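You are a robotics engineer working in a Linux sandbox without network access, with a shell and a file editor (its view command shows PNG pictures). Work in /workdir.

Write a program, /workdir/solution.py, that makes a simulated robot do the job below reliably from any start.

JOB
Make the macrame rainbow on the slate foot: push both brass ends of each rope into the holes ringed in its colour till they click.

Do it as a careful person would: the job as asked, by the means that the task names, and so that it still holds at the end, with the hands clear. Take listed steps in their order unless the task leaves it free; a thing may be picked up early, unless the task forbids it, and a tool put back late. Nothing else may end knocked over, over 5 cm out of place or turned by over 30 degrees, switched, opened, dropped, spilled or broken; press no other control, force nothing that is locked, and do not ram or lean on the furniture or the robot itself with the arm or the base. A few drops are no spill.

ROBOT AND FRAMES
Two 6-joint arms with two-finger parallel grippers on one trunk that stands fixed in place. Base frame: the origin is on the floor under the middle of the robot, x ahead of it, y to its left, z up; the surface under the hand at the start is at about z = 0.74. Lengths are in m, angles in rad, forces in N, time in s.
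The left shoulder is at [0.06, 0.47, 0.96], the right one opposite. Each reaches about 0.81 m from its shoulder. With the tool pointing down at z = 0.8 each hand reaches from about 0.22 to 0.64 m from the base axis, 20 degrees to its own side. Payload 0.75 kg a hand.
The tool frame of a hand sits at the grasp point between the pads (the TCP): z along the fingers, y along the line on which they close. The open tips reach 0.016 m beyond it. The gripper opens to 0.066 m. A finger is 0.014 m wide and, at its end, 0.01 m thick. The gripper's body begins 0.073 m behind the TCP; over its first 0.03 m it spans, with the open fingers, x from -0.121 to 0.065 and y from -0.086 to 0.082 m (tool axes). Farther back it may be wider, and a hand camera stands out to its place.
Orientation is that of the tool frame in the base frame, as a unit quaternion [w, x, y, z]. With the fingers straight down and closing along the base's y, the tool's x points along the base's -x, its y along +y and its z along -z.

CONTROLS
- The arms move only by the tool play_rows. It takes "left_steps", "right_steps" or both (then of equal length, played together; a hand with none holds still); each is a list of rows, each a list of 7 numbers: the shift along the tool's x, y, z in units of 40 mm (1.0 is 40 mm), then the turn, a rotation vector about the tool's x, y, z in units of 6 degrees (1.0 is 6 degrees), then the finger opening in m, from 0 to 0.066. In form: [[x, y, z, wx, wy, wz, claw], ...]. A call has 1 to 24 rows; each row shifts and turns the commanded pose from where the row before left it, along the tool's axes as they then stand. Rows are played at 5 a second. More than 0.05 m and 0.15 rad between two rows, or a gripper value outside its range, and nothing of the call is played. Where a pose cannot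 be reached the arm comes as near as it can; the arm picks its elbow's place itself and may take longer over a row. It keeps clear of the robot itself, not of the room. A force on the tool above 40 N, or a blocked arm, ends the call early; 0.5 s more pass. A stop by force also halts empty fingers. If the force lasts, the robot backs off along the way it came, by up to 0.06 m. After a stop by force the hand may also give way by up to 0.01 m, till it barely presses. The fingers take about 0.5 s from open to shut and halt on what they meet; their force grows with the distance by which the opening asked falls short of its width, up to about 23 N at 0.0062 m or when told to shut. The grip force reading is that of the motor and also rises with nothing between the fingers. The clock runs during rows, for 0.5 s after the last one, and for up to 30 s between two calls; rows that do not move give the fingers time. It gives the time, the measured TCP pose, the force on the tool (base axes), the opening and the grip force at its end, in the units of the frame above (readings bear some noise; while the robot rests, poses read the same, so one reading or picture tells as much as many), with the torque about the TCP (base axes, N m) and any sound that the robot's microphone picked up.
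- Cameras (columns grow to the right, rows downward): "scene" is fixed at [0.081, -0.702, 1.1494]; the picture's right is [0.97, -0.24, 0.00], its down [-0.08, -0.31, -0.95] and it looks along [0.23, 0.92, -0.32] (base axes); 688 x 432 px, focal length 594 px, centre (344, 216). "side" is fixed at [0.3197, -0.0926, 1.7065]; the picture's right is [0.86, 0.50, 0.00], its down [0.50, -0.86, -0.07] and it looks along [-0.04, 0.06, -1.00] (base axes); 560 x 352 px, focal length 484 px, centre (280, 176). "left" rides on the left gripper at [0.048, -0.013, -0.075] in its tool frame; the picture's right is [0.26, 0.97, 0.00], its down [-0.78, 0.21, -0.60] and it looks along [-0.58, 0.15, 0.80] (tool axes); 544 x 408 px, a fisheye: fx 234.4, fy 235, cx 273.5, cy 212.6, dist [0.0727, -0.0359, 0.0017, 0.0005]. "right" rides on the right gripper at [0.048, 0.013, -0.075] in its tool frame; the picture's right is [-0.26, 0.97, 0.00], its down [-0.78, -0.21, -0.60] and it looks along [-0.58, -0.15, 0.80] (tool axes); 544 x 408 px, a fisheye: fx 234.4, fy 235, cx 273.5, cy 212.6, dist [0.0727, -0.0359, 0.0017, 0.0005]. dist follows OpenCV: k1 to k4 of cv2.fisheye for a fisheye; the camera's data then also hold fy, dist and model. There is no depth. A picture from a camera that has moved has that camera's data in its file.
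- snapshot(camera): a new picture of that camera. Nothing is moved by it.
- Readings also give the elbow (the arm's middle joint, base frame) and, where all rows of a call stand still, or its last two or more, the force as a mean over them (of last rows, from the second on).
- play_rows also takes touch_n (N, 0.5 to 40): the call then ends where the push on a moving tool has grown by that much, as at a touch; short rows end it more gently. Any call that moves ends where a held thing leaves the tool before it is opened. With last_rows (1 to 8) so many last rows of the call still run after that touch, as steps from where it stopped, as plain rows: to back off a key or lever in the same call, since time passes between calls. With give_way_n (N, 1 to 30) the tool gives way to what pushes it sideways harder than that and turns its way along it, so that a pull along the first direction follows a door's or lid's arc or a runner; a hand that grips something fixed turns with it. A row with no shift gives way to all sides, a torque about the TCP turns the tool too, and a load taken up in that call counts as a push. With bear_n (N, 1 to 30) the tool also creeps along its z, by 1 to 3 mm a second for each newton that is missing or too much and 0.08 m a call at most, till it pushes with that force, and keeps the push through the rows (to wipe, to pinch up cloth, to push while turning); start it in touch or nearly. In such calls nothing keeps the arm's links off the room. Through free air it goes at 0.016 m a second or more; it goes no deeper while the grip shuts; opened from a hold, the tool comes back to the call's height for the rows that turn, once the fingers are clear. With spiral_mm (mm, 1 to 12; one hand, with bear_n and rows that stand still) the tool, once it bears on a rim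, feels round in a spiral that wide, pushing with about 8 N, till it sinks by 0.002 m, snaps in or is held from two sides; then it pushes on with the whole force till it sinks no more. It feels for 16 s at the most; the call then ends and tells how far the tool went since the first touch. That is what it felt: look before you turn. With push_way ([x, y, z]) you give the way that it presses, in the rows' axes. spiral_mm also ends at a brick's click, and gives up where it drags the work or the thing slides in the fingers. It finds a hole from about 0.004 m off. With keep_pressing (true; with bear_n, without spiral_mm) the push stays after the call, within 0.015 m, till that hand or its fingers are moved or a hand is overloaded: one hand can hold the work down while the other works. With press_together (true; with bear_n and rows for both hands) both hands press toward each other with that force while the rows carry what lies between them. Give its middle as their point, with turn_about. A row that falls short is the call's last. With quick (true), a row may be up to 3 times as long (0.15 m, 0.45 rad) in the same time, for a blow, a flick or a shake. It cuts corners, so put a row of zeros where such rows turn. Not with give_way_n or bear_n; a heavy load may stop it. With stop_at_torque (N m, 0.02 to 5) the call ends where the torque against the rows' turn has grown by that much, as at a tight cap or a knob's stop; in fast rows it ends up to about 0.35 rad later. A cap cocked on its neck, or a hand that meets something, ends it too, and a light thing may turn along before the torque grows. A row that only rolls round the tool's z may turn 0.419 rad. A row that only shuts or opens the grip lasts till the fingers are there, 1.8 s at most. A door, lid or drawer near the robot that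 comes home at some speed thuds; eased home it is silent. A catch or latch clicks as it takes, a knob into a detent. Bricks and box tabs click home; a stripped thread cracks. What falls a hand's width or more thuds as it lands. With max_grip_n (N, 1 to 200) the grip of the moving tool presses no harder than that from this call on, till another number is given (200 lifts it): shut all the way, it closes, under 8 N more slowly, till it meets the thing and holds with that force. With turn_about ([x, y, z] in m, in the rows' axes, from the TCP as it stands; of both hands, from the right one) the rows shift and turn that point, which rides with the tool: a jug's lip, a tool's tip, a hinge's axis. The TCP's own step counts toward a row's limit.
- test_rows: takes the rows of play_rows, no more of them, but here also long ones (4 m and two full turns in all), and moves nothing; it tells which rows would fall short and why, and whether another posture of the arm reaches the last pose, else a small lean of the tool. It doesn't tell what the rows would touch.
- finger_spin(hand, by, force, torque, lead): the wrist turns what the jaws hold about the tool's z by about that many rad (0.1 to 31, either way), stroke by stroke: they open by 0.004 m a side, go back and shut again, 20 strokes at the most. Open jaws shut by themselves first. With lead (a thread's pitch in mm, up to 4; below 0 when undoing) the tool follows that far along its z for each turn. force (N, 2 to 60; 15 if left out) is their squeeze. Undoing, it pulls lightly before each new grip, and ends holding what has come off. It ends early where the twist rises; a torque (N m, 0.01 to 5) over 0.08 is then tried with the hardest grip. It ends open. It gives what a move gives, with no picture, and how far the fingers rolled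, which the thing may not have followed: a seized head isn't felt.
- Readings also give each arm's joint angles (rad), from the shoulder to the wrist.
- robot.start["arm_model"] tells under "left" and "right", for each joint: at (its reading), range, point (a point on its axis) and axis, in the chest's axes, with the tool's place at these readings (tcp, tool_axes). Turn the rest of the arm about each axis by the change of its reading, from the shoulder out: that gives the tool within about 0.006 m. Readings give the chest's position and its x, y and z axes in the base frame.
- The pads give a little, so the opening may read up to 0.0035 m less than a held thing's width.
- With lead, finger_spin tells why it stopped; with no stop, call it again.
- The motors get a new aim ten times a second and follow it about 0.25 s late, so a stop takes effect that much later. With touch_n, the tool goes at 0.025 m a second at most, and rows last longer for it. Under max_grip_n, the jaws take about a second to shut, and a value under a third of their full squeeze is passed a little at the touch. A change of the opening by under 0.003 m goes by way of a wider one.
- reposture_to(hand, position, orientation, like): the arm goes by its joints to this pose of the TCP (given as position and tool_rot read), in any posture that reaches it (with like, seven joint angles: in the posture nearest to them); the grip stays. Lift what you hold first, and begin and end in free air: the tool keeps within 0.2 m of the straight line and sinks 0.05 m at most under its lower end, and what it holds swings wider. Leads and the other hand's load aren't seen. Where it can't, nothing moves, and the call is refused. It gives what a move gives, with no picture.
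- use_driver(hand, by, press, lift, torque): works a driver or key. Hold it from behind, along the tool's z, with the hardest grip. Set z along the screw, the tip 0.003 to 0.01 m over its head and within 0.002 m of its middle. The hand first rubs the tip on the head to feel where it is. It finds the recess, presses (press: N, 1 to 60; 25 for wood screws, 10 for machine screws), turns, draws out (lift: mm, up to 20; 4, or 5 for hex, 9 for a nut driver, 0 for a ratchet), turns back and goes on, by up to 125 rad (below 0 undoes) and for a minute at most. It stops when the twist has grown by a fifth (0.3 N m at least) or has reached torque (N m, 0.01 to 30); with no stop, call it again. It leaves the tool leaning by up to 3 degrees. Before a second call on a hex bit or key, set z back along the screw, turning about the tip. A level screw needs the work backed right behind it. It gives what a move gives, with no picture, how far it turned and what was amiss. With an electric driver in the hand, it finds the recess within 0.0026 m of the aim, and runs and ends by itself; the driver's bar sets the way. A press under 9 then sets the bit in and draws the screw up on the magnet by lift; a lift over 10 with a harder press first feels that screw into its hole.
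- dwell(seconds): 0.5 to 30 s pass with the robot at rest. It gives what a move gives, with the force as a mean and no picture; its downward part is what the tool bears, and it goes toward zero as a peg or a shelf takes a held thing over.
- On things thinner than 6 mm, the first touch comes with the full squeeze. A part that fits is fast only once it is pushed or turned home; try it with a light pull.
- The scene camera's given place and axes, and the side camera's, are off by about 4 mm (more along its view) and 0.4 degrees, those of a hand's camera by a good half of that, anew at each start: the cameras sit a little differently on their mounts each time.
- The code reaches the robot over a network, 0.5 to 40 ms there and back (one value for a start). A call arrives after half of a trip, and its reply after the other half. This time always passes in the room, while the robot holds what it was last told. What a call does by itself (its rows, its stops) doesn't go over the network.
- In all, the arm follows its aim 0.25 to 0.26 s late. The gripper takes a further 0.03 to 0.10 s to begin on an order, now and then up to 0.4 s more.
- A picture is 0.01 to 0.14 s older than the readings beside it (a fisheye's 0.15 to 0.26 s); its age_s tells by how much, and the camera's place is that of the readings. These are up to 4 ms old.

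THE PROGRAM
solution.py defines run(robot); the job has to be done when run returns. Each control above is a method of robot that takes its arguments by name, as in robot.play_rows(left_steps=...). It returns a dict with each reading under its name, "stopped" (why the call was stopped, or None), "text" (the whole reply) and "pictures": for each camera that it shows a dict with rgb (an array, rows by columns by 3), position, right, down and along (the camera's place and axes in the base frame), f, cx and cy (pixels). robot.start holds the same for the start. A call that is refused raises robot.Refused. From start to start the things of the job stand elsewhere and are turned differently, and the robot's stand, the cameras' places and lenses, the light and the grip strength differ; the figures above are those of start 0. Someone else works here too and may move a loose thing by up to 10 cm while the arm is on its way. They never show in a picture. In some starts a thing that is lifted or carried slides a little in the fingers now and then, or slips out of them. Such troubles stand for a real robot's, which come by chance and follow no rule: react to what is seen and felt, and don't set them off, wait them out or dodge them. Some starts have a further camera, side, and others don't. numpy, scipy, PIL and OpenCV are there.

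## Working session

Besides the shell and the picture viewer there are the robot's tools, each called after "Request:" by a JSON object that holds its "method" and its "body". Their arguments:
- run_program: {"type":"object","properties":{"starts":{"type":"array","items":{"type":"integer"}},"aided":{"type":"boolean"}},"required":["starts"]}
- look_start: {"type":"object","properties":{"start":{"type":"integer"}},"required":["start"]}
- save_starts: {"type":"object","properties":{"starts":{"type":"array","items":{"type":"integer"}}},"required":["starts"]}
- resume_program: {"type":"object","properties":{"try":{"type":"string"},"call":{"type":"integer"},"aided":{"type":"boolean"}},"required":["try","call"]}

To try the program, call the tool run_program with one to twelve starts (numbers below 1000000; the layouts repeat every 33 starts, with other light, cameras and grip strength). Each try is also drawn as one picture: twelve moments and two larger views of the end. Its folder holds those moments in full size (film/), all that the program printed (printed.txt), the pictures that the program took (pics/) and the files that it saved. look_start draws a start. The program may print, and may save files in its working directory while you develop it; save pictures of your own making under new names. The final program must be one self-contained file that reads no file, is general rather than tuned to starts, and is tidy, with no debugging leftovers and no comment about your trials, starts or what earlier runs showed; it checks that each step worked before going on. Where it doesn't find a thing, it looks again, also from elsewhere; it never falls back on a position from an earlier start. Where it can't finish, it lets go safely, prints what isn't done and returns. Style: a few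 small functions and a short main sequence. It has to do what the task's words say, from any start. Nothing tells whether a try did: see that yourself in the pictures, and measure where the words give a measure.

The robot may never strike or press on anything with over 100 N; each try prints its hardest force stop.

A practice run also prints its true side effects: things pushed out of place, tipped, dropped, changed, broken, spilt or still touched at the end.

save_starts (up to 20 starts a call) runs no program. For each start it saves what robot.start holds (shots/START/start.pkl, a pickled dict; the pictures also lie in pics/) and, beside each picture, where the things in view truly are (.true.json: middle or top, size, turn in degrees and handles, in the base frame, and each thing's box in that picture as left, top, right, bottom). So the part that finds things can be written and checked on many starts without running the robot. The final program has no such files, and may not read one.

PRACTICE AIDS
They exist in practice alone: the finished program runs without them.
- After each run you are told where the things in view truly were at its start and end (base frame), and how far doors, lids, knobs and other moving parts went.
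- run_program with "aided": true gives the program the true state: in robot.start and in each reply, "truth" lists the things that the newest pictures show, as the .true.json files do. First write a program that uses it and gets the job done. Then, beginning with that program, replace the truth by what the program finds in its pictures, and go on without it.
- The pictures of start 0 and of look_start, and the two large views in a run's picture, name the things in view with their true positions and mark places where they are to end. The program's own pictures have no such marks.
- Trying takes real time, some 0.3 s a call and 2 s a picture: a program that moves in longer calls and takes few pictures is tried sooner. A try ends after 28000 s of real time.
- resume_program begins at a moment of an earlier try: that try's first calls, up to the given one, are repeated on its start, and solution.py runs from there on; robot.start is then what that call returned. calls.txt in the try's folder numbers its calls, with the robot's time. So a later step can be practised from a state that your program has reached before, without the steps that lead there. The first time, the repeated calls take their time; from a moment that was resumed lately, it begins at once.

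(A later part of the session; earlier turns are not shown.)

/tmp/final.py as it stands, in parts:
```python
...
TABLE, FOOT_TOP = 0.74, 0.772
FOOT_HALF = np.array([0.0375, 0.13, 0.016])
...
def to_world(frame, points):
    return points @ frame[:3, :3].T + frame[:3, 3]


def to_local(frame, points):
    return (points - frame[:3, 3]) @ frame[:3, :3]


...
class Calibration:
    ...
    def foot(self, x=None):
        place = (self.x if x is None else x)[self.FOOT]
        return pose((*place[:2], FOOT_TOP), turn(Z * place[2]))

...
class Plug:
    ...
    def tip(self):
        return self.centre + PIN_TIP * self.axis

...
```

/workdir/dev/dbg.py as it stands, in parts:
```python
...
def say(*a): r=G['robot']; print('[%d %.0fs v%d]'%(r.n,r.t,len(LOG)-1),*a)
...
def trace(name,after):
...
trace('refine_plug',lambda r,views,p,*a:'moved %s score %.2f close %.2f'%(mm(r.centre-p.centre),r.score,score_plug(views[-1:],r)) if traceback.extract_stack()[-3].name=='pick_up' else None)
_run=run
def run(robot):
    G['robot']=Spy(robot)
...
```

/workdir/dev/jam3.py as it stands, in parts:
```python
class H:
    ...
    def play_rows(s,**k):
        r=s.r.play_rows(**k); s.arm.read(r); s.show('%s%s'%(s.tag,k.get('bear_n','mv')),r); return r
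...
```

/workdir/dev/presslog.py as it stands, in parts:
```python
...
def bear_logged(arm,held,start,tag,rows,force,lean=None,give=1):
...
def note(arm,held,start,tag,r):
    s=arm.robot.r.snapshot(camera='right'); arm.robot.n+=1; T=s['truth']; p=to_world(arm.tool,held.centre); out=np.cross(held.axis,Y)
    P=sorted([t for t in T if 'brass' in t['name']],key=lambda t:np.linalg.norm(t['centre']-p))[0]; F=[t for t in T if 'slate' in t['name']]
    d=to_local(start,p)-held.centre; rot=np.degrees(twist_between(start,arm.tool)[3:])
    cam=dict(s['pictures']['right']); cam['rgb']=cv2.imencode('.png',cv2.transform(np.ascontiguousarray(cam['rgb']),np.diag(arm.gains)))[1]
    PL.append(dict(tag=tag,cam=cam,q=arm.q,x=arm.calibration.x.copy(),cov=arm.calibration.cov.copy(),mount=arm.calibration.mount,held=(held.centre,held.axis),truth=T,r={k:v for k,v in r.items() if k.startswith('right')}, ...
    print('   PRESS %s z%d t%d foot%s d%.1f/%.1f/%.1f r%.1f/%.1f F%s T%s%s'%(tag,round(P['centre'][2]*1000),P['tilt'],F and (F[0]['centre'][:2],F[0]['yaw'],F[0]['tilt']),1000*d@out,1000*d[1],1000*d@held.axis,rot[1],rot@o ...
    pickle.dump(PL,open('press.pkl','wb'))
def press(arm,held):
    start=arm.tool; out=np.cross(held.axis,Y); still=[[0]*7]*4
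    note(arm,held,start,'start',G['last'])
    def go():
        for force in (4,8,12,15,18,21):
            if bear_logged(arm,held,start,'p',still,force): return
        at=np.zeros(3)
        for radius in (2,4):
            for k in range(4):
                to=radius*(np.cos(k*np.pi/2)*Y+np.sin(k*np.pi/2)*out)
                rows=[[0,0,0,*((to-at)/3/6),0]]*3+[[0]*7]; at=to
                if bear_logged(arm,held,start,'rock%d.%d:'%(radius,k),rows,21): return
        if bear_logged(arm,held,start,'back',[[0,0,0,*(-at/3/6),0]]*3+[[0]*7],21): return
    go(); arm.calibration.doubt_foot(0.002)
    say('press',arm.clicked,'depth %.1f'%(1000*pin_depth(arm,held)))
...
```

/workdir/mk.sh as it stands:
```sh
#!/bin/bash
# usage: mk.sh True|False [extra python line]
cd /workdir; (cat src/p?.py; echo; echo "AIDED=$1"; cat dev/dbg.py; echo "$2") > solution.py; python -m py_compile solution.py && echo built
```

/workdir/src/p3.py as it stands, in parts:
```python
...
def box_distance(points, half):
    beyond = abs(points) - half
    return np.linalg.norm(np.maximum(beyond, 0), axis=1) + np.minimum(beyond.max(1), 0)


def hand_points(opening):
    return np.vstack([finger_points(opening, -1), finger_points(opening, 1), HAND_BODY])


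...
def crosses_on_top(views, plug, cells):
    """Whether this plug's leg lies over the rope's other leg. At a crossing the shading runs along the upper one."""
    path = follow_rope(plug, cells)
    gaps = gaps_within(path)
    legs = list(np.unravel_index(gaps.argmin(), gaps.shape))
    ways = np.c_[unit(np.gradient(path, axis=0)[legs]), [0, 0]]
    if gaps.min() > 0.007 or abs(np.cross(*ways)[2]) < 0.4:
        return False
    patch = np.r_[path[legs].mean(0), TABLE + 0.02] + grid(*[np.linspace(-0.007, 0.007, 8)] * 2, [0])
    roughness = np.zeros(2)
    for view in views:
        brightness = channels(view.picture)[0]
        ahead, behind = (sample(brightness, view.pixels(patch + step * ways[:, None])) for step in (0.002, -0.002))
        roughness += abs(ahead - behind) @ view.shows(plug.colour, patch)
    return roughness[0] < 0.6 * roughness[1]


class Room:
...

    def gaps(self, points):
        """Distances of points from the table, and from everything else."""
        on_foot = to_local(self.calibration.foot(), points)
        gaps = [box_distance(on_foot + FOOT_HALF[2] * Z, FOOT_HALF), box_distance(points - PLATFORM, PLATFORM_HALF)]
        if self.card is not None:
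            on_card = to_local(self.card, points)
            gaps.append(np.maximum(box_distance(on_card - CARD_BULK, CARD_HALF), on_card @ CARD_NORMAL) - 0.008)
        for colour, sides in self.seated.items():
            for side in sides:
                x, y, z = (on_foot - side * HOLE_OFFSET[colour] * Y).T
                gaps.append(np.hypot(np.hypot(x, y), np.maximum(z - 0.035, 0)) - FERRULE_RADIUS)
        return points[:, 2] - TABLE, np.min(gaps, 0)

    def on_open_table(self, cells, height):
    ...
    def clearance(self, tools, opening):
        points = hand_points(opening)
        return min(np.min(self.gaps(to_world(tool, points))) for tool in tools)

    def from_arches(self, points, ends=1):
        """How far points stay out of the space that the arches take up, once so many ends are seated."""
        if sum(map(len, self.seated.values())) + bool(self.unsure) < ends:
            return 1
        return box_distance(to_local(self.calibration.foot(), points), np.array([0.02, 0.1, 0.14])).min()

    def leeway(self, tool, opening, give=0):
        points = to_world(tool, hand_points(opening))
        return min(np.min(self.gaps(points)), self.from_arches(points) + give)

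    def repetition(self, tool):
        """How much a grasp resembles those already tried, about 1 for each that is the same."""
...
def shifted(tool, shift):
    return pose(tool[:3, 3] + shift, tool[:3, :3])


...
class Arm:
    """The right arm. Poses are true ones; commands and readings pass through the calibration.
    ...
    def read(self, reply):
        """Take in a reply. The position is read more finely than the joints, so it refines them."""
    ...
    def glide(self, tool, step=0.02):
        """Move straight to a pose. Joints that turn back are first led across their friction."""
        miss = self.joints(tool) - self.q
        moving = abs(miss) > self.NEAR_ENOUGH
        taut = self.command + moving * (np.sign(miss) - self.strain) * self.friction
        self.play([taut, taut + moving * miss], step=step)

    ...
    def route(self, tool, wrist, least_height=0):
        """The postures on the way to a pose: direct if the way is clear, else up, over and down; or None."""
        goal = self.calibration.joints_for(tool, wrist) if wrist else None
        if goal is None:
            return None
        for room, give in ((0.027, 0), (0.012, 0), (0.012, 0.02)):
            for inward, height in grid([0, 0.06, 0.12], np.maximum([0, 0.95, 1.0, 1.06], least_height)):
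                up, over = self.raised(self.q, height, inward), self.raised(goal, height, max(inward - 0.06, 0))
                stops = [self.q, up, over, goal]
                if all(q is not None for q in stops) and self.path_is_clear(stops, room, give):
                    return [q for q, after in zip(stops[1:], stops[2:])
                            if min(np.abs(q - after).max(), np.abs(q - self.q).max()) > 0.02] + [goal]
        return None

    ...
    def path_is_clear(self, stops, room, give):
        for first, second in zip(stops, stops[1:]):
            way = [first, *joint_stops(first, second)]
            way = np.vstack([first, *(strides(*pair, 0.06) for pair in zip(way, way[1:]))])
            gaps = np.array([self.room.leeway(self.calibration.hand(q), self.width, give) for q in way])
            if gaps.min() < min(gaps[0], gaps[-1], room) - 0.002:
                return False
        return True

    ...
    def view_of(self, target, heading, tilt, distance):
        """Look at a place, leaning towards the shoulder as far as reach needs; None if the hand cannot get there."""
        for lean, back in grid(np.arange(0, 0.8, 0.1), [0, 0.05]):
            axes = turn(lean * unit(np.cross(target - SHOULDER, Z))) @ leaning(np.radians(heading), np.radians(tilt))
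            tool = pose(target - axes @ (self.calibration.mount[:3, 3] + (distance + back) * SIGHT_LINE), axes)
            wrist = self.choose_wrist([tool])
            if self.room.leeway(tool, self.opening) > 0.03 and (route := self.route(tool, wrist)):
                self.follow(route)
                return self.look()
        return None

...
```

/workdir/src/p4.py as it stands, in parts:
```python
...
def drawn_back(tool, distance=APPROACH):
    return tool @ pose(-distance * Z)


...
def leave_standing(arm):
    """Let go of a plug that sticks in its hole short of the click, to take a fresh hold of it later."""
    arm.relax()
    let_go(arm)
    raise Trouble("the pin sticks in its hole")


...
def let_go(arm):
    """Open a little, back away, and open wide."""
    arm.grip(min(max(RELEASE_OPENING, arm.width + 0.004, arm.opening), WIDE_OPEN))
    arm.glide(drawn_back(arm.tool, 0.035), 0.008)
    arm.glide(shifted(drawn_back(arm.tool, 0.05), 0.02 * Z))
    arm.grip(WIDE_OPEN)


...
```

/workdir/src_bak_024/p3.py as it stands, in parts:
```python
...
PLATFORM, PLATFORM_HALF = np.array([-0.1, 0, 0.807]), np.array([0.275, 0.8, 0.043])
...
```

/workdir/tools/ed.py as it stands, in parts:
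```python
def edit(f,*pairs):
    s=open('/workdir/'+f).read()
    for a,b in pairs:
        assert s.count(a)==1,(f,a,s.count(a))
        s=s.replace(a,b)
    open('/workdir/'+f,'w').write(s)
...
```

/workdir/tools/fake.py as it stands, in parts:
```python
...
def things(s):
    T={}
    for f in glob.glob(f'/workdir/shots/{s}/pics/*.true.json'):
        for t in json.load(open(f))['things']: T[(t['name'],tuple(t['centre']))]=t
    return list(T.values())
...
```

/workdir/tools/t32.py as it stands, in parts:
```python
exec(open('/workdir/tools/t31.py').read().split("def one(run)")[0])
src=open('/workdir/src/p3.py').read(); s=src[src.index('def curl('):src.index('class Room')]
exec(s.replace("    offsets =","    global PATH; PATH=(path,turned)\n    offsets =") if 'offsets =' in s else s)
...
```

View /workdir/view/a.png

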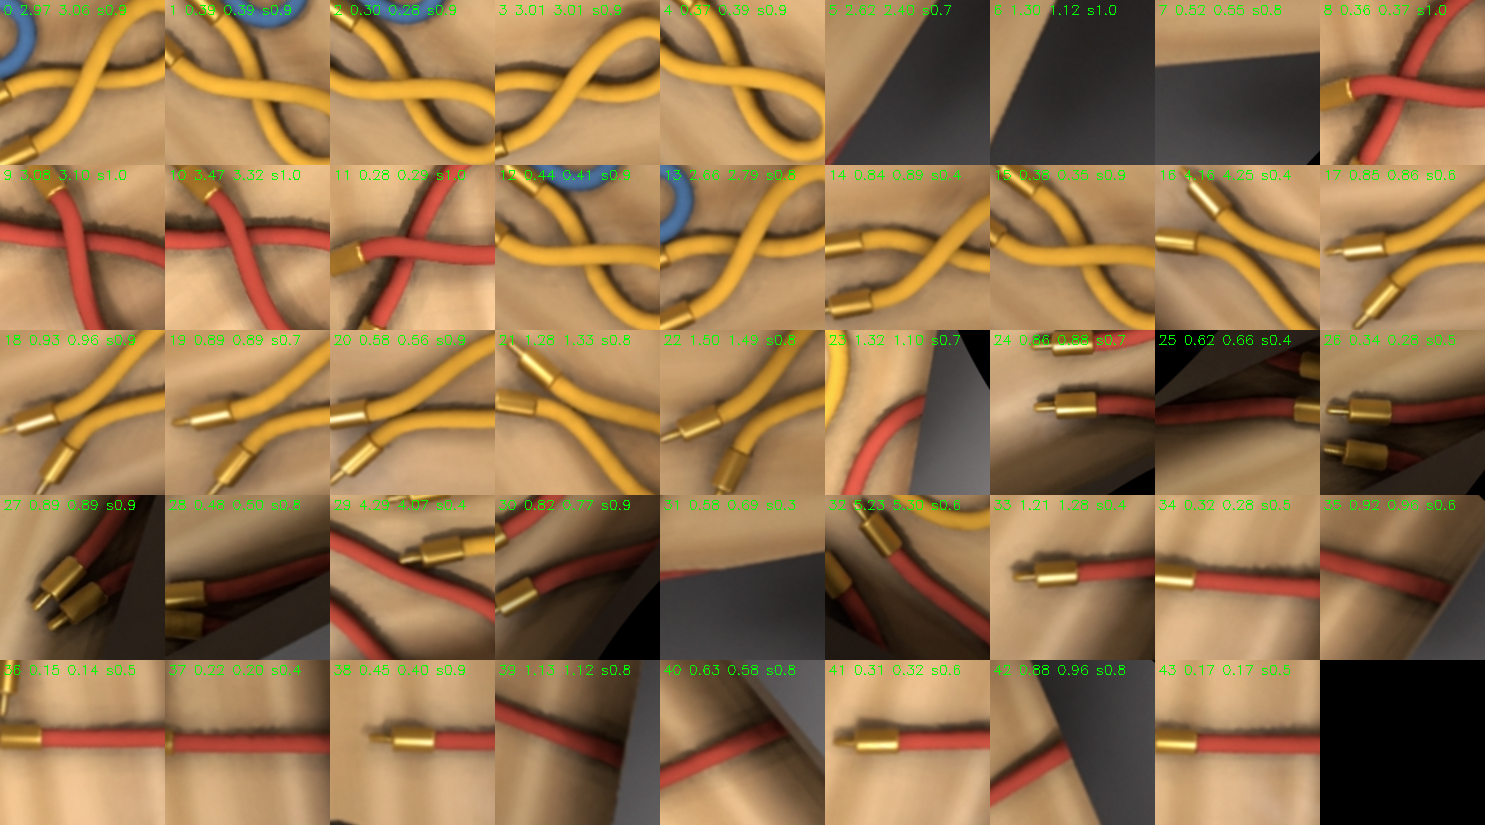

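View /workdir/view/b.png

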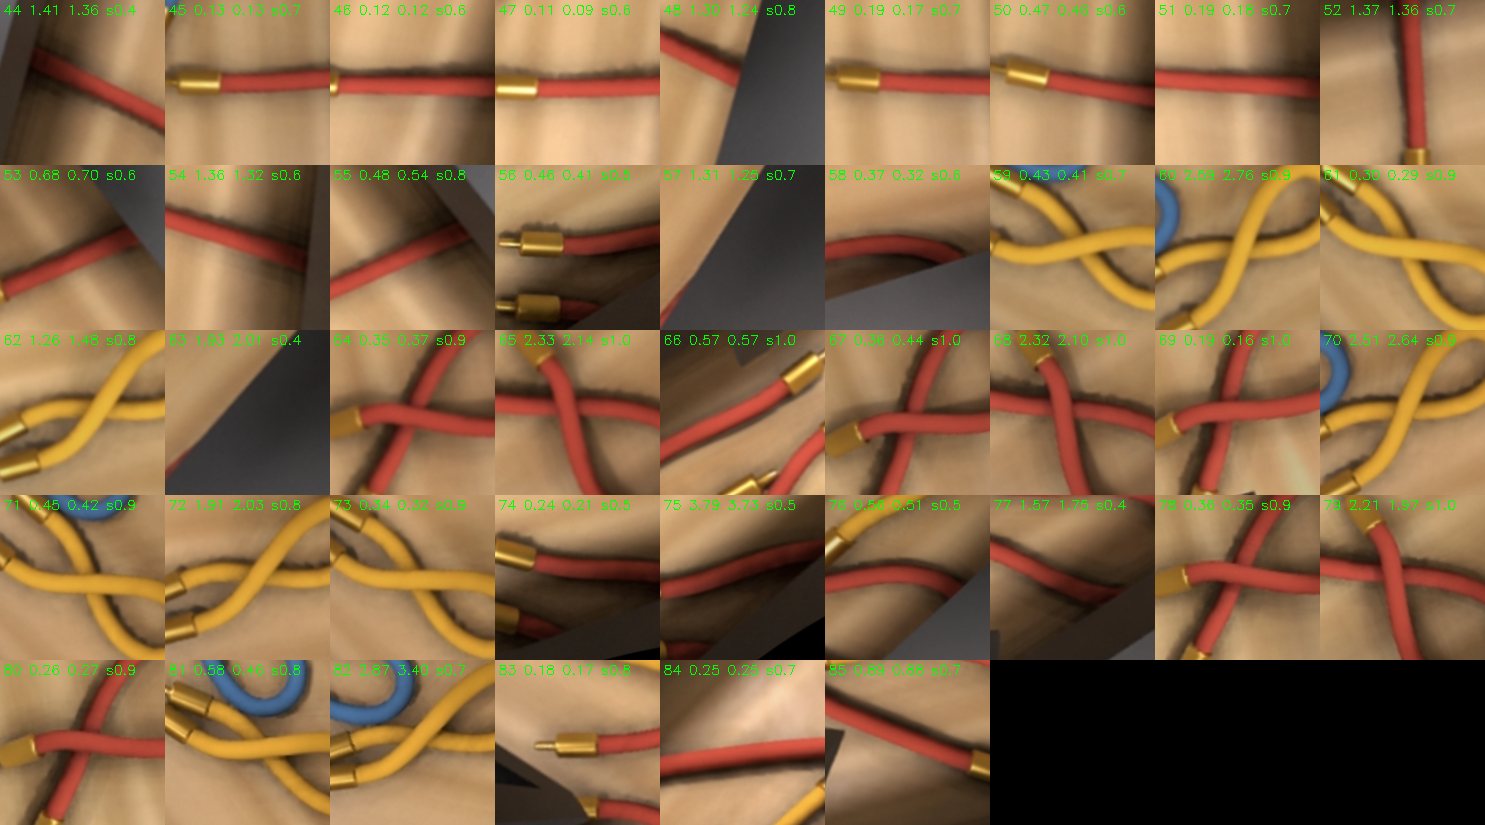

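```bash
cd /workdir; python - <<'EOF'
exec(open('tools/ed.py').read())
edit('src/p3.py',
 ('''    roughness = np.zeros(2)
    for view in views:
''','''    roughness = np.zeros(2)
    for view in views[-3:]:  # the closest ones
'''),
 ('roughness[0] < 0.6 * roughness[1]','roughness[0] < 0.75 * roughness[1]'),
 ('''    def gaps(self, points):
        """Distances of points from the table, and from everything else."""
        on_foot = to_local(self.calibration.foot(), points)
        gaps = [box_distance(on_foot + FOOT_HALF[2] * Z, FOOT_HALF), box_distance(points - PLATFORM, PLATFORM_HALF)]
''','''    def distances(self, points):
        """Distances of points from the table and from each of the other things."""
        on_foot = to_local(self.calibration.foot(), points)
        gaps = [points[:, 2] - TABLE, box_distance(on_foot + FOOT_HALF[2] * Z, FOOT_HALF),
                box_distance(points - PLATFORM, PLATFORM_HALF)]
'''),
 ('''        return points[:, 2] - TABLE, np.min(gaps, 0)
''','''        return np.array(gaps)

    def gaps(self, points):
        """Distances of points from the table, and from the nearest other thing."""
        distances = self.distances(points)
        return distances[0], distances[1:].min(0)
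'''),
 ('''    def leeway(self, tool, opening, give=0):
        points = to_world(tool, hand_points(opening))
        return min(np.min(self.gaps(points)), self.from_arches(points) + give)
''','''    def leeway(self, tool, opening, give=0):
        """The hand's distances from each thing and from the arches, which may give so far."""
        points = to_world(tool, hand_points(opening))
        return np.r_[self.distances(points).min(1), self.from_arches(points) + give]
'''),
 ('''            if gaps.min() < min(gaps[0], gaps[-1], room) - 0.002:
''','''            if np.any(gaps < np.minimum(gaps[[0, -1]].min(0), room) - 0.002):
'''),
 ('for room, give in ((0.027, 0), (0.012, 0), (0.012, 0.02)):','for room, give in ((0.027, 0), (0.012, 0), (0.012, 0.02), (0.006, 0.02)):'),
 ('if self.room.leeway(tool, self.opening) > 0.03 and','if self.room.leeway(tool, self.opening).min() > 0.03 and'))
edit('src/p4.py',
 ('''    """Open a little, back away, and open wide."""
''','''    """Open a little, back away, and open wide. Where there is no room behind, the hand goes more upwards."""
'''),
 ('''    arm.glide(shifted(drawn_back(arm.tool, 0.05), 0.02 * Z))
''','''    retreats = [shifted(drawn_back(arm.tool, back), (0.07 - back) * Z) for back in (0.05, 0.025, 0)]
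    arm.glide(max(retreats, key=lambda tool: min(arm.room.clearance([tool], arm.opening), 0.01)))
'''))
s=open('dev/presslog.py').read()
s=s.replace("""    note(arm,held,start,'start',G['last'])
""","""    mode='N' if traceback.extract_stack()[-3].name=='press_again' or G.get('again')==arm.room.unsure else RNG.choice(['A','B','B'])
    G['again']=arm.room.unsure
    if mode=='B':
        a=RNG.integers(4)*np.pi/2; v=4*(np.cos(a)*Y+np.sin(a)*out); mode+='%d'%round(np.degrees(a))
        arm.read(arm.robot.play_rows(right_steps=[[0,0,0,*(v/3/6).tolist(),0]]*3+[[0]*7]*2,turn_about=(held.tip()-0.003*held.axis).tolist())); start=arm.tool
    note(arm,held,start,'start '+mode+('R' if traceback.extract_stack()[-3].name=='press_again' else ''),G['last'])
    if mode=='A':
        for force in (4,8): bear_logged(arm,held,start,'p',still,force)
        if not arm.clicked: leave_standing(arm)
""").replace("    go(); arm","    go()\n    if arm.clicked: bear_logged(arm,held,start,'after',still,15)\n    arm").replace("PL=[]","PL=[]; RNG=np.random.default_rng()")
open('dev/presslog.py','w').write(s)
s=open('dev/dbg.py').read()
s=s.replace("_run=run\n","""_clear=Arm.path_is_clear
def clear(s,stops,room,give):
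    r=_clear(s,stops,room,give)
    if r and room<0.02: say('tight route',room,give)
    return r
Arm.path_is_clear=clear
_run=run
""")
open('dev/dbg.py','w').write(s)
EOF
./mk.sh True "G['max']=30
$(cat dev/presslog.py)"
```

```text
built
```

Request:
{"method": "run_program", "body": {"starts": [241,253,274,267,268,269,270,271,272,273,275,290], "aided": true}}

```text
start 241: the program ran to its end; ended at 758 s after 669 calls; force stops 0; side effects: none; picture: runs/058_start241/film.png
truly, at the start (base frame, m): blue rope middle [0.343, 0.016, 0.747]; blue rope brass end middle [0.346, 0.081, 0.748], turned -31.0 degrees; blue rope brass end middle [0.382, 0.063, 0.748], turned 155.0 degrees; yellow rope middle [0.289, -0.056, 0.753]; yellow rope brass end middle [0.265, 0.021, 0.748], turned -3.0 degrees; yellow rope brass end middle [0.305, 0.021, 0.748], turned -175.0 degrees; red rope middle [0.221, -0.101, 0.747]; red rope brass end middle [0.19, 0.0, 0.748], turned 9.0 degrees; red rope brass end middle [0.229, 0.004, 0.748], turned -174.0 degrees; slate rainbow foot middle [0.461, -0.052, 0.756], turned -90.0 degrees; rainbow picture card middle [0.518, 0.2, 0.803], turned -87.0 degrees; white cord middle [0.616, -0.188, 0.741]
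truly, at the end (base frame, m): blue rope middle [0.47, -0.031, 0.838]; blue rope brass end middle [0.475, -0.07, 0.779], turned 35.0 degrees; blue rope brass end middle [0.467, 0.0, 0.778], turned 9.0 degrees; yellow rope middle [0.477, -0.034, 0.858]; yellow rope brass end middle [0.465, 0.028, 0.778], turned -25.0 degrees; yellow rope brass end middle [0.478, -0.098, 0.779], turned 6.0 degrees; red rope middle [0.48, -0.033, 0.877]; red rope brass end middle [0.481, -0.126, 0.779], turned 15.0 degrees; red rope brass end middle [0.462, 0.056, 0.778], turned -4.0 degrees; slate rainbow foot middle [0.471, -0.035, 0.756], turned -84.0 degrees; white cord middle [0.616, -0.188, 0.741]; rainbow picture card middle [0.518, 0.201, 0.803], turned -87.0 degrees
SEATED {'red': {1, -1}, 'yellow': {1, -1}, 'blue': {1, -1}}

start 253: the program ran to its end; ended at 660 s after 635 calls; force stops 0; side effects: none; picture: runs/058_start253/film.png
truly, at the start (base frame, m): blue rope middle [0.354, -0.084, 0.747]; blue rope brass end middle [0.337, -0.023, 0.748], turned -4.0 degrees; blue rope brass end middle [0.377, -0.025, 0.748], turned 178.0 degrees; yellow rope middle [0.276, -0.045, 0.747]; yellow rope brass end middle [0.246, 0.037, 0.748], turned -3.0 degrees; yellow rope brass end middle [0.286, 0.037, 0.748], turned -178.0 degrees; red rope middle [0.214, -0.156, 0.747]; red rope brass end middle [0.194, -0.052, 0.748], turned 2.0 degrees; red rope brass end middle [0.234, -0.052, 0.748], turned 180.0 degrees; slate rainbow foot middle [0.462, -0.122, 0.756], turned -94.0 degrees; rainbow picture card middle [0.455, 0.177, 0.803], turned -110.0 degrees; white cord middle [0.616, -0.238, 0.741]; maroon cord middle [0.616, 0.048, 0.741]
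truly, at the end (base frame, m): blue rope middle [0.46, -0.123, 0.838]; blue rope brass end middle [0.456, -0.159, 0.779], turned -3.0 degrees; blue rope brass end middle [0.462, -0.088, 0.778], turned 4.0 degrees; yellow rope middle [0.46, -0.118, 0.858]; yellow rope brass end middle [0.453, -0.187, 0.778], turned -12.0 degrees; yellow rope brass end middle [0.465, -0.06, 0.778], turned -5.0 degrees; red rope middle [0.47, -0.124, 0.876]; red rope brass end middle [0.451, -0.214, 0.778], turned 29.0 degrees; red rope brass end middle [0.467, -0.032, 0.778], turned 2.0 degrees; slate rainbow foot middle [0.459, -0.123, 0.756], turned -95.0 degrees; white cord middle [0.616, -0.238, 0.741]; maroon cord middle [0.616, 0.048, 0.741]; rainbow picture card middle [0.455, 0.177, 0.803], turned -110.0 degrees
SEATED {'red': {1, -1}, 'yellow': {1, -1}, 'blue': {1, -1}}

start 274: the program ran to its end; ended at 778 s after 694 calls; force stops 0; side effects: none; picture: runs/058_start274/film.png
truly, at the start (base frame, m): blue rope middle [0.343, 0.016, 0.747]; blue rope brass end middle [0.346, 0.081, 0.748], turned -31.0 degrees; blue rope brass end middle [0.382, 0.063, 0.748], turned 155.0 degrees; yellow rope middle [0.289, -0.056, 0.753]; yellow rope brass end middle [0.265, 0.021, 0.748], turned -3.0 degrees; yellow rope brass end middle [0.305, 0.021, 0.748], turned -174.0 degrees; red rope middle [0.221, -0.101, 0.747]; red rope brass end middle [0.19, 0.0, 0.748], turned 9.0 degrees; red rope brass end middle [0.229, 0.005, 0.748], turned -174.0 degrees; slate rainbow foot middle [0.462, -0.052, 0.756], turned -90.0 degrees; rainbow picture card middle [0.518, 0.2, 0.803], turned -86.0 degrees; white cord middle [0.616, -0.188, 0.741]; maroon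 cord middle [0.616, 0.098, 0.741]
truly, at the end (base frame, m): blue rope middle [0.449, -0.051, 0.837]; blue rope brass end middle [0.457, -0.089, 0.779], turned -1.0 degrees; blue rope brass end middle [0.459, -0.018, 0.778], turned 30.0 degrees; yellow rope middle [0.468, -0.05, 0.845]; yellow rope brass end middle [0.457, -0.117, 0.778], turned 4.0 degrees; yellow rope brass end middle [0.461, 0.01, 0.779], turned 29.0 degrees; red rope middle [0.471, -0.053, 0.876]; red rope brass end middle [0.456, -0.145, 0.778], turned 29.0 degrees; red rope brass end middle [0.461, 0.038, 0.778], turned -2.0 degrees; slate rainbow foot middle [0.459, -0.053, 0.756], turned -92.0 degrees; white cord middle [0.616, -0.188, 0.741]; rainbow picture card middle [0.518, 0.2, 0.803], turned -86.0 degrees; maroon cord middle [0.616, 0.098, 0.741]
SEATED {'red': {1, -1}, 'yellow': {1, -1}, 'blue': {1, -1}}

start 267: the program ran to its end; ended at 634 s after 591 calls; force stops 0; side effects: none; picture: runs/058_start267/film.png
truly, at the start (base frame, m): blue rope middle [0.361, -0.104, 0.747]; blue rope brass end middle [0.373, -0.042, 0.748], turned -31.0 degrees; blue rope brass end middle [0.408, -0.061, 0.748], turned 152.0 degrees; yellow rope middle [0.273, -0.009, 0.747]; yellow rope brass end middle [0.284, 0.078, 0.748], turned -107.0 degrees; yellow rope brass end middle [0.321, 0.06, 0.748], turned -135.0 degrees; red rope middle [0.249, -0.322, 0.753]; red rope brass end middle [0.338, -0.266, 0.749], turned -9.0 degrees; red rope brass end middle [0.335, -0.325, 0.749], turned 26.0 degrees; rainbow picture card middle [0.431, 0.202, 0.803], turned -104.0 degrees; slate rainbow foot middle [0.504, -0.08, 0.756], turned -95.0 degrees; white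 cord middle [0.616, -0.238, 0.741]; maroon cord middle [0.616, 0.048, 0.741]
truly, at the end (base frame, m): blue rope middle [0.503, -0.08, 0.838]; blue rope brass end middle [0.499, -0.115, 0.778], turned -7.0 degrees; blue rope brass end middle [0.507, -0.045, 0.778], turned 18.0 degrees; yellow rope middle [0.506, -0.08, 0.857]; yellow rope brass end middle [0.495, -0.143, 0.778], turned -10.0 degrees; yellow rope brass end middle [0.511, -0.017, 0.778], turned -12.0 degrees; red rope middle [0.53, -0.084, 0.871]; red rope brass end middle [0.515, 0.011, 0.779], turned 168.0 degrees; red rope brass end middle [0.492, -0.171, 0.778], turned -122.0 degrees; white cord middle [0.616, -0.238, 0.741]; slate rainbow foot middle [0.503, -0.08, 0.756], turned -97.0 degrees; rainbow picture card middle [0.431, 0.202, 0.803], turned -104.0 degrees
SEATED {'red': {1, -1}, 'yellow': {1, -1}, 'blue': {1, -1}}

start 268: the program ran to its end; ended at 895 s after 825 calls; force stops 0; side effects: none; picture: runs/058_start268/film.png
truly, at the start (base frame, m): blue rope middle [0.315, -0.069, 0.768]; blue rope brass end middle [0.375, -0.047, 0.749], turned 154.0 degrees; blue rope brass end middle [0.37, -0.103, 0.749], turned 171.0 degrees; yellow rope middle [0.319, -0.085, 0.747]; yellow rope brass end middle [0.296, -0.003, 0.748], turned 1.0 degrees; yellow rope brass end middle [0.338, 0.0, 0.748], turned 86.0 degrees; red rope middle [0.215, -0.076, 0.747]; red rope brass end middle [0.2, 0.029, 0.748], turned -1.0 degrees; red rope brass end middle [0.24, 0.027, 0.748], turned 176.0 degrees; slate rainbow foot middle [0.488, -0.061, 0.756], turned -88.0 degrees; rainbow picture card middle [0.513, 0.193, 0.803], turned -81.0 degrees; white cord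 middle [0.616, -0.238, 0.741]; maroon cord middle [0.616, 0.048, 0.741]
truly, at the end (base frame, m): blue rope middle [0.477, -0.067, 0.839]; blue rope brass end middle [0.478, -0.102, 0.779], turned 0.0 degrees; blue rope brass end middle [0.478, -0.031, 0.779], turned 3.0 degrees; yellow rope middle [0.481, -0.066, 0.858]; yellow rope brass end middle [0.477, -0.13, 0.779], turned 6.0 degrees; yellow rope brass end middle [0.479, -0.003, 0.778], turned -6.0 degrees; red rope middle [0.49, -0.066, 0.876]; red rope brass end middle [0.477, -0.158, 0.779], turned 30.0 degrees; red rope brass end middle [0.479, 0.025, 0.778], turned 0.0 degrees; slate rainbow foot middle [0.478, -0.066, 0.756], turned -91.0 degrees; white cord middle [0.616, -0.238, 0.741]; maroon cord middle [0.616, 0.048, 0.741]
SEATED {'red': {1, -1}, 'yellow': {1, -1}, 'blue': {1, -1}}

start 269: the program ran to its end; ended at 1231 s after 1138 calls; force stops 0; side effects: none; picture: runs/058_start269/film.png
truly, at the start (base frame, m): blue rope middle [0.395, -0.128, 0.747]; blue rope brass end middle [0.351, -0.082, 0.748], turned 23.0 degrees; blue rope brass end middle [0.388, -0.065, 0.748], turned -154.0 degrees; yellow rope middle [0.29, -0.044, 0.747]; yellow rope brass end middle [0.277, 0.042, 0.748], turned -17.0 degrees; yellow rope brass end middle [0.316, 0.034, 0.748], turned 170.0 degrees; red rope middle [0.219, -0.093, 0.747]; red rope brass end middle [0.199, 0.009, 0.748], turned 8.0 degrees; red rope brass end middle [0.238, 0.014, 0.748], turned -173.0 degrees; slate rainbow foot middle [0.488, -0.136, 0.756], turned -96.0 degrees; rainbow picture card middle [0.466, 0.167, 0.803], turned -96.0 degrees; white cord middle [0.616, -0.238, 0.741]
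truly, at the end (base frame, m): blue rope middle [0.484, -0.139, 0.838]; blue rope brass end middle [0.476, -0.174, 0.778], turned -11.0 degrees; blue rope brass end middle [0.487, -0.103, 0.778], turned -12.0 degrees; yellow rope middle [0.483, -0.135, 0.858]; yellow rope brass end middle [0.471, -0.201, 0.779], turned -8.0 degrees; yellow rope brass end middle [0.492, -0.076, 0.778], turned -11.0 degrees; red rope middle [0.494, -0.145, 0.876]; red rope brass end middle [0.466, -0.228, 0.779], turned 27.0 degrees; red rope brass end middle [0.497, -0.048, 0.779], turned -8.0 degrees; slate rainbow foot middle [0.482, -0.138, 0.756], turned -100.0 degrees; white cord middle [0.616, -0.238, 0.741]
SEATED {'red': {1, -1}, 'yellow': {1, -1}, 'blue': {1, -1}}

start 270: the program ran to its end; ended at 654 s after 605 calls; force stops 0; side effects: none; picture: runs/058_start270/film.png
truly, at the start (base frame, m): blue rope middle [0.346, -0.134, 0.747]; blue rope brass end middle [0.337, -0.071, 0.748], turned 178.0 degrees; blue rope brass end middle [0.377, -0.079, 0.748], turned 169.0 degrees; yellow rope middle [0.283, -0.161, 0.753]; yellow rope brass end middle [0.265, -0.079, 0.748], turned -136.0 degrees; yellow rope brass end middle [0.305, -0.079, 0.748], turned -107.0 degrees; red rope middle [0.253, -0.107, 0.747]; red rope brass end middle [0.221, -0.006, 0.748], turned 7.0 degrees; red rope brass end middle [0.26, -0.001, 0.748], turned -174.0 degrees; rainbow picture card middle [0.46, 0.148, 0.803], turned -108.0 degrees; slate rainbow foot middle [0.49, -0.129, 0.756], turned -68.0 degrees; white cord middle [0.616, -0.288, 0.741]; maroon cord middle [0.616, -0.002, 0.741]
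truly, at the end (base frame, m): blue rope middle [0.484, -0.131, 0.838]; blue rope brass end middle [0.496, -0.166, 0.778], turned 22.0 degrees; blue rope brass end middle [0.471, -0.1, 0.779], turned 23.0 degrees; yellow rope middle [0.479, -0.136, 0.858]; yellow rope brass end middle [0.506, -0.192, 0.779], turned 26.0 degrees; yellow rope brass end middle [0.461, -0.073, 0.778], turned 23.0 degrees; red rope middle [0.493, -0.127, 0.876]; red rope brass end middle [0.516, -0.218, 0.778], turned 49.0 degrees; red rope brass end middle [0.451, -0.047, 0.778], turned 17.0 degrees; slate rainbow foot middle [0.484, -0.133, 0.756], turned -69.0 degrees; white cord middle [0.616, -0.288, 0.741]; maroon cord middle [0.616, -0.002, 0.741]
SEATED {'red': {1, -1}, 'yellow': {1, -1}, 'blue': {1, -1}}

start 271: the program ran to its end; ended at 1008 s after 913 calls; force stops 0; side effects: none; picture: runs/058_start271/film.png
truly, at the start (base frame, m): blue rope middle [0.413, -0.144, 0.747]; blue rope brass end middle [0.391, -0.085, 0.748], turned 179.0 degrees; blue rope brass end middle [0.431, -0.083, 0.748], turned -178.0 degrees; yellow rope middle [0.354, -0.096, 0.748]; yellow rope brass end middle [0.337, -0.013, 0.748], turned 180.0 degrees; yellow rope brass end middle [0.377, -0.012, 0.748], turned -179.0 degrees; red rope middle [0.293, -0.159, 0.747]; red rope brass end middle [0.256, -0.063, 0.748], turned 20.0 degrees; red rope brass end middle [0.294, -0.05, 0.748], turned -159.0 degrees; rainbow picture card middle [0.456, 0.158, 0.803], turned -92.0 degrees; slate rainbow foot middle [0.515, -0.139, 0.756], turned -100.0 degrees; maroon cord middle [0.666, -0.002, 0.741]; white cord middle [0.666, -0.288, 0.741]
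truly, at the end (base frame, m): blue rope middle [0.511, -0.139, 0.838]; blue rope brass end middle [0.504, -0.174, 0.778], turned -16.0 degrees; blue rope brass end middle [0.519, -0.104, 0.778], turned 11.0 degrees; yellow rope middle [0.512, -0.141, 0.858]; yellow rope brass end middle [0.498, -0.201, 0.778], turned -10.0 degrees; yellow rope brass end middle [0.525, -0.077, 0.778], turned -13.0 degrees; red rope middle [0.522, -0.148, 0.876]; red rope brass end middle [0.492, -0.228, 0.778], turned 17.0 degrees; red rope brass end middle [0.531, -0.05, 0.778], turned -10.0 degrees; slate rainbow foot middle [0.512, -0.139, 0.756], turned -102.0 degrees; white cord middle [0.666, -0.288, 0.741]
SEATED {'red': {1, -1}, 'yellow': {1, -1}, 'blue': {1, -1}}

start 272: the program ran to its end; ended at 562 s after 519 calls; force stops 0; side effects: none; picture: runs/058_start272/film.png
truly, at the start (base frame, m): blue rope middle [0.353, -0.089, 0.747]; blue rope brass end middle [0.333, -0.028, 0.748], turned -117.0 degrees; blue rope brass end middle [0.373, -0.028, 0.748], turned -179.0 degrees; yellow rope middle [0.331, -0.036, 0.752]; yellow rope brass end middle [0.311, 0.045, 0.748], turned 3.0 degrees; yellow rope brass end middle [0.351, 0.047, 0.748], turned -177.0 degrees; red rope middle [0.258, -0.115, 0.747]; red rope brass end middle [0.203, -0.025, 0.748], turned 22.0 degrees; red rope brass end middle [0.24, -0.011, 0.748], turned -160.0 degrees; slate rainbow foot middle [0.461, -0.093, 0.756], turned -99.0 degrees; rainbow picture card middle [0.488, 0.177, 0.803], turned -107.0 degrees; white cord middle [0.616, -0.238, 0.741]; maroon cord middle [0.616, 0.048, 0.741]
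truly, at the end (base frame, m): blue rope middle [0.46, -0.093, 0.838]; blue rope brass end middle [0.453, -0.128, 0.778], turned -10.0 degrees; blue rope brass end middle [0.464, -0.058, 0.778], turned -5.0 degrees; yellow rope middle [0.453, -0.094, 0.858]; yellow rope brass end middle [0.448, -0.156, 0.778], turned -10.0 degrees; yellow rope brass end middle [0.469, -0.031, 0.778], turned -10.0 degrees; red rope middle [0.47, -0.095, 0.876]; red rope brass end middle [0.443, -0.184, 0.778], turned 20.0 degrees; red rope brass end middle [0.474, -0.003, 0.778], turned -12.0 degrees; slate rainbow foot middle [0.458, -0.094, 0.756], turned -100.0 degrees; white cord middle [0.616, -0.238, 0.741]; maroon cord middle [0.616, 0.048, 0.741]; rainbow picture card middle [0.488, 0.177, 0.803], turned -107.0 degrees
SEATED {'red': {1, -1}, 'yellow': {1, -1}, 'blue': {1, -1}}

start 273: the program ran to its end; ended at 558 s after 533 calls; force stops 0; side effects: none; picture: runs/058_start273/film.png
truly, at the start (base frame, m): blue rope middle [0.382, -0.044, 0.747]; blue rope brass end middle [0.394, 0.019, 0.748], turned 158.0 degrees; blue rope brass end middle [0.428, -0.001, 0.748], turned 150.0 degrees; yellow rope middle [0.324, -0.044, 0.751]; yellow rope brass end middle [0.311, 0.037, 0.748], turned -160.0 degrees; yellow rope brass end middle [0.35, 0.038, 0.748], turned -166.0 degrees; red rope middle [0.244, -0.105, 0.747]; red rope brass end middle [0.221, -0.002, 0.748], turned 3.0 degrees; red rope brass end middle [0.261, 0.0, 0.748], turned -179.0 degrees; rainbow picture card middle [0.529, 0.144, 0.803], turned -85.0 degrees; slate rainbow foot middle [0.525, -0.122, 0.756], turned -91.0 degrees; maroon cord middle [0.616, 0.048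, 0.741]; white cord middle [0.616, -0.238, 0.741]
truly, at the end (base frame, m): blue rope middle [0.521, -0.121, 0.838]; blue rope brass end middle [0.519, -0.158, 0.778], turned -3.0 degrees; blue rope brass end middle [0.523, -0.087, 0.778], turned -7.0 degrees; yellow rope middle [0.517, -0.126, 0.858]; yellow rope brass end middle [0.518, -0.186, 0.779], turned 1.0 degrees; yellow rope brass end middle [0.524, -0.059, 0.778], turned 2.0 degrees; red rope middle [0.53, -0.123, 0.877]; red rope brass end middle [0.516, -0.214, 0.778], turned 31.0 degrees; red rope brass end middle [0.526, -0.031, 0.779], turned 8.0 degrees; slate rainbow foot middle [0.521, -0.123, 0.756], turned -93.0 degrees; rainbow picture card middle [0.529, 0.144, 0.803], turned -85.0 degrees; white cord middle [0.616, -0.238, 0.741]
SEATED {'red': {1, -1}, 'yellow': {1, -1}, 'blue': {1, -1}}

start 275: the program ran to its end; ended at 982 s after 851 calls; force stops 0; side effects: none; picture: runs/058_start275/film.png
truly, at the start (base frame, m): blue rope middle [0.368, -0.187, 0.747]; blue rope brass end middle [0.407, -0.137, 0.748], turned -16.0 degrees; blue rope brass end middle [0.369, -0.123, 0.748], turned -22.0 degrees; yellow rope middle [0.343, -0.065, 0.747]; yellow rope brass end middle [0.353, 0.019, 0.748], turned -20.0 degrees; yellow rope brass end middle [0.391, 0.006, 0.748], turned -20.0 degrees; red rope middle [0.275, -0.155, 0.747]; red rope brass end middle [0.244, -0.055, 0.748], turned 8.0 degrees; red rope brass end middle [0.283, -0.05, 0.748], turned -174.0 degrees; slate rainbow foot middle [0.506, -0.17, 0.756], turned -110.0 degrees; rainbow picture card middle [0.514, 0.127, 0.803], turned -81.0 degrees; white cord middle [0.616, -0.288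, 0.741]
truly, at the end (base frame, m): blue rope middle [0.505, -0.169, 0.838]; blue rope brass end middle [0.517, -0.136, 0.778], turned -178.0 degrees; blue rope brass end middle [0.492, -0.203, 0.778], turned 157.0 degrees; yellow rope middle [0.505, -0.171, 0.858]; yellow rope brass end middle [0.482, -0.229, 0.778], turned -15.0 degrees; yellow rope brass end middle [0.527, -0.11, 0.778], turned -17.0 degrees; red rope middle [0.516, -0.174, 0.876]; red rope brass end middle [0.472, -0.255, 0.778], turned 9.0 degrees; red rope brass end middle [0.537, -0.084, 0.778], turned -19.0 degrees; slate rainbow foot middle [0.505, -0.17, 0.756], turned -111.0 degrees; white cord middle [0.616, -0.288, 0.741]
SEATED {'red': {1, -1}, 'yellow': {1, -1}, 'blue': {1, -1}}

start 290: the program ran to its end; ended at 856 s after 763 calls; force stops 0; side effects: none; picture: runs/058_start290/film.png
truly, at the start (base frame, m): blue rope middle [0.348, -0.103, 0.747]; blue rope brass end middle [0.344, -0.04, 0.748], turned -16.0 degrees; blue rope brass end middle [0.383, -0.05, 0.748], turned 166.0 degrees; yellow rope middle [0.291, -0.245, 0.747]; yellow rope brass end middle [0.277, -0.163, 0.753], turned 85.0 degrees; yellow rope brass end middle [0.315, -0.163, 0.748], turned -180.0 degrees; red rope middle [0.258, -0.072, 0.747]; red rope brass end middle [0.188, 0.01, 0.748], turned 34.0 degrees; red rope brass end middle [0.223, 0.029, 0.748], turned -151.0 degrees; rainbow picture card middle [0.407, 0.169, 0.803], turned -111.0 degrees; slate rainbow foot middle [0.493, -0.093, 0.756], turned -91.0 degrees; maroon cord middle [0.616, 0.048, 0.741]
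truly, at the end (base frame, m): blue rope middle [0.493, -0.092, 0.838]; blue rope brass end middle [0.491, -0.127, 0.778], turned -9.0 degrees; blue rope brass end middle [0.494, -0.056, 0.778], turned -19.0 degrees; yellow rope middle [0.493, -0.091, 0.858]; yellow rope brass end middle [0.489, -0.155, 0.779], turned 7.0 degrees; yellow rope brass end middle [0.495, -0.028, 0.778], turned 13.0 degrees; red rope middle [0.5, -0.09, 0.877]; red rope brass end middle [0.488, -0.183, 0.779], turned 8.0 degrees; red rope brass end middle [0.496, 0.0, 0.779], turned -19.0 degrees; slate rainbow foot middle [0.492, -0.092, 0.756], turned -93.0 degrees; rainbow picture card middle [0.407, 0.169, 0.803], turned -111.0 degrees
SEATED {'red': {1, -1}, 'yellow': {1, -1}, 'blue': {1, -1}}
```

```bash
cd /workdir; cat > tools/press.sh <<'EOF'
#!/bin/bash
for r in "$@"; do echo "${r##*start}: $(grep 'PRESS\|rope:' /workdir/runs/$r/trace.txt | awk '/PRESS/{ if($2=="start") printf "[%s %s %s ", $3,$4,$5; else if ($NF=="SNAP") printf "%s %s SNAP", $2,$5; else if ($2~/^after/) printf " %s] ", $4; else if ($2~/^back/) printf "FAIL %s %s] ",$4,$5; next} {printf "<%s> ", substr($0,index($0,":")+2,24)}' | sed 's/<the pin sticks in its ho>/S/g')"; done
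EOF
chmod +x tools/press.sh; tools/press.sh $(cd runs; ls -d 058_*); grep -c "tight route" runs/058*/trace.txt | tr '\n' ' '; grep -h "tight route" runs/058*/trace.txt | awk '{print $(NF-1),$NF}' | sort | uniq -c; grep -n "FOOT MOVED" runs/058_*/trace.txt
```

```text
241: [B90 z786 t4 rock2.3:21 t6 SNAP z779] [B270 z788 t4 p21 t3 SNAP z778] [A z787 t1 S [NR z783 t1 p15 t1 SNAP z778] [B180 z786 t4 rock2.0:21 t4 SNAP z778] [B0 z787 t3 p18 t2 SNAP z778] <the fingers closed on no> [B270 z787 t4 p21 t5 SNAP z778] 
253: [A z787 t1 S [NR z783 t1 p15 t2 SNAP z778] [B90 z785 t6 <the plug slipped out of > [NR z784 t1 p15 t0 SNAP z778] [A z786 t2 S <something is in the fing> [NR z783 t1 p15 t2 SNAP z778] [B270 z787 t3 p18 t3 SNAP z778] [B180 z789 t7 back21 t6 SNAP z779] [B0 z784 t2 p15 t1 SNAP z778] 
267: [B90 z785 t4 rock2.1:21 t5 SNAP z778] [B0 z784 t0 p15 t1 SNAP z778] [A z788 t1 S <something is in the fing> <something is in the fing> [NR z784 t2 p18 t2 SNAP z778] [A z788 t1 S [NR z784 t1 p15 t1 SNAP z778] [B180 z787 t5 p21 t3 SNAP z778] [B90 z784 t4 rock2.0:21 t4 SNAP z778] 
268: [A z788 t2 S [NR z784 t1 p15 t2 SNAP z778] [B180 z791 t5 rock2.3:21 t6 SNAP z778] [B90 z789 t6 FAIL z782 t8] S [NR z783 t2 p18 t3 SNAP z778] [B270 z786 t4 p18 t4 SNAP z778] [B90 z786 t4 FAIL z784 t15] [N z789 t4 rock4.0:21 t10 SNAP z779] [B90 z784 t3 rock2.0:21 t6 SNAP z778] 
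269: [B0 z784 t2 p18 t3 SNAP z778] [B180 z785 t7 FAIL z784 t2] <the plug has slid too fa> [N z787 t3 FAIL z782 t3] <the plug has slid too fa> [N z785 t4 FAIL z782 t2] <the plug has slid too fa> [N z787 t3 rock2.1:21 t6 SNAP z779] [A z789 t1 S <something is in the fing> [NR z784 t1 p15 t1 SNAP z778] [A z787 t2 S [NR z784 t2 p15 t0 SNAP z778] [B180 z788 t5 rock2.0:21 t4 SNAP z778] [B90 z785 t5 FAIL z783 t7] <the plug has slid too fa> [N z788 t1 p15 t1 SNAP z778] 
270: [B0 z784 t2 p15 t1 SNAP z778] [B180 z788 t7 rock4.3:21 t5 SNAP z778] [A z788 t3 S [NR z784 t1 p21 t5 SNAP z778] [B0 z784 t4 p18 t2 SNAP z778] [B0 z784 t0 p15 t2 SNAP z778] [B270 z787 t4 rock2.0:21 t5 SNAP z778] 
271: [B180 z787 t5 p21 t4 SNAP z778] [B90 z785 t4 FAIL z784 t3] <the plug has slid too fa> [N z787 t1 p18 t1 SNAP z778] [B0 z783 t2 p18 t3 SNAP z778] [B180 z787 t5 FAIL z782 t2] <the plug has slid too fa> [N z787 t3 p18 t3 SNAP z778] [A z789 t3 S [NR z785 t3 p15 t2 SNAP z778] [A z787 t3 S <something is in the fing> <something is in the fing> [NR z784 t1 p18 t2 SNAP z778] 
272: [B0 z784 t3 p18 t1 SNAP z778] [B180 z785 t2 p18 t2 SNAP z778] [B180 z787 t3 p18 t4 SNAP z778] [B180 z784 t2 p15 t2 SNAP z778] [B180 z786 t3 p21 t4 SNAP z778] [B270 z787 t4 p18 t2 SNAP z778] 
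273: [B0 z785 t3 p18 t2 SNAP z778] [A z788 t2 S [NR z784 t1 p15 t1 SNAP z778] [A z788 t1 S <something is in the fing> [NR z784 t1 p18 t1 SNAP z778] [B180 z788 t5 rock2.1:21 t6 SNAP z778] [B270 z785 t3 p18 t3 SNAP z778] [B180 z785 t2 p15 t3 SNAP z778] 
274: [A z788 t1 S [NR z783 t1 p15 t1 SNAP z778] [B0 z784 t2 p15 t1 SNAP z778] <something is in the fing> <something is in the fing> [B180 z787 t5 rock2.3:21 t6 SNAP z778] [B180 z785 t5 rock2.1:21 t7 SNAP z779] [B0 z785 t4 rock4.0:21 t8 SNAP z779] [B270 z787 t4 p21 t4 SNAP z778] 
275: <something is in the fing> <something is in the fing> [A z788 t1 S [NR z783 t1 p12 t1 SNAP z778] [B0 z784 t2 p15 t1 SNAP z778] [B180 z785 t4 p21 t4 SNAP z778] <the grip is too shallow> [B0 z784 t0 p15 t2 SNAP z778] <the arm fell short: stop> [A z787 t2 S [NR z786 t2 p18 t4 SNAP z778] [B0 z784 t3 p15 t1 SNAP z778] 
290: [B90 z785 t4 rock2.1:21 t6 SNAP z779] <the arm fell short: stop> [A z788 t1 S [NR z783 t1 p18 t3 SNAP z778] <the arm fell short: stop> [B90 z785 t5 rock4.0:21 t6 SNAP z779] [A z788 t1 S <something is in the fing> [NR z784 t3 p18 t2 SNAP z778] [A z789 t1 S [NR z784 t4 p18 t3 SNAP z778] [B270 z787 t4 rock2.0:21 t3 SNAP z778] 
runs/058_start241/trace.txt:0 runs/058_start253/trace.txt:0 runs/058_start267/trace.txt:0 runs/058_start268/trace.txt:0 runs/058_start269/trace.txt:0 runs/058_start270/trace.txt:0 runs/058_start271/trace.txt:0 runs/058_start272/trace.txt:0 runs/058_start273/trace.txt:0 runs/058_start274/trace.txt:0 runs/058_start275/trace.txt:0 runs/058_start290/trace.txt:0 runs/058_start241/trace.txt:156:[401 456s v70] FOOT MOVED [ 0.4593 -0.0545 -0.0178] [ 0.4701 -0.0357  0.1121]
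runs/058_start275/trace.txt:1:[5 6s v1] FOOT MOVED [ 0.4997 -0.164  -0.3619] [ 0.4964 -0.1758 -0.3671]
```

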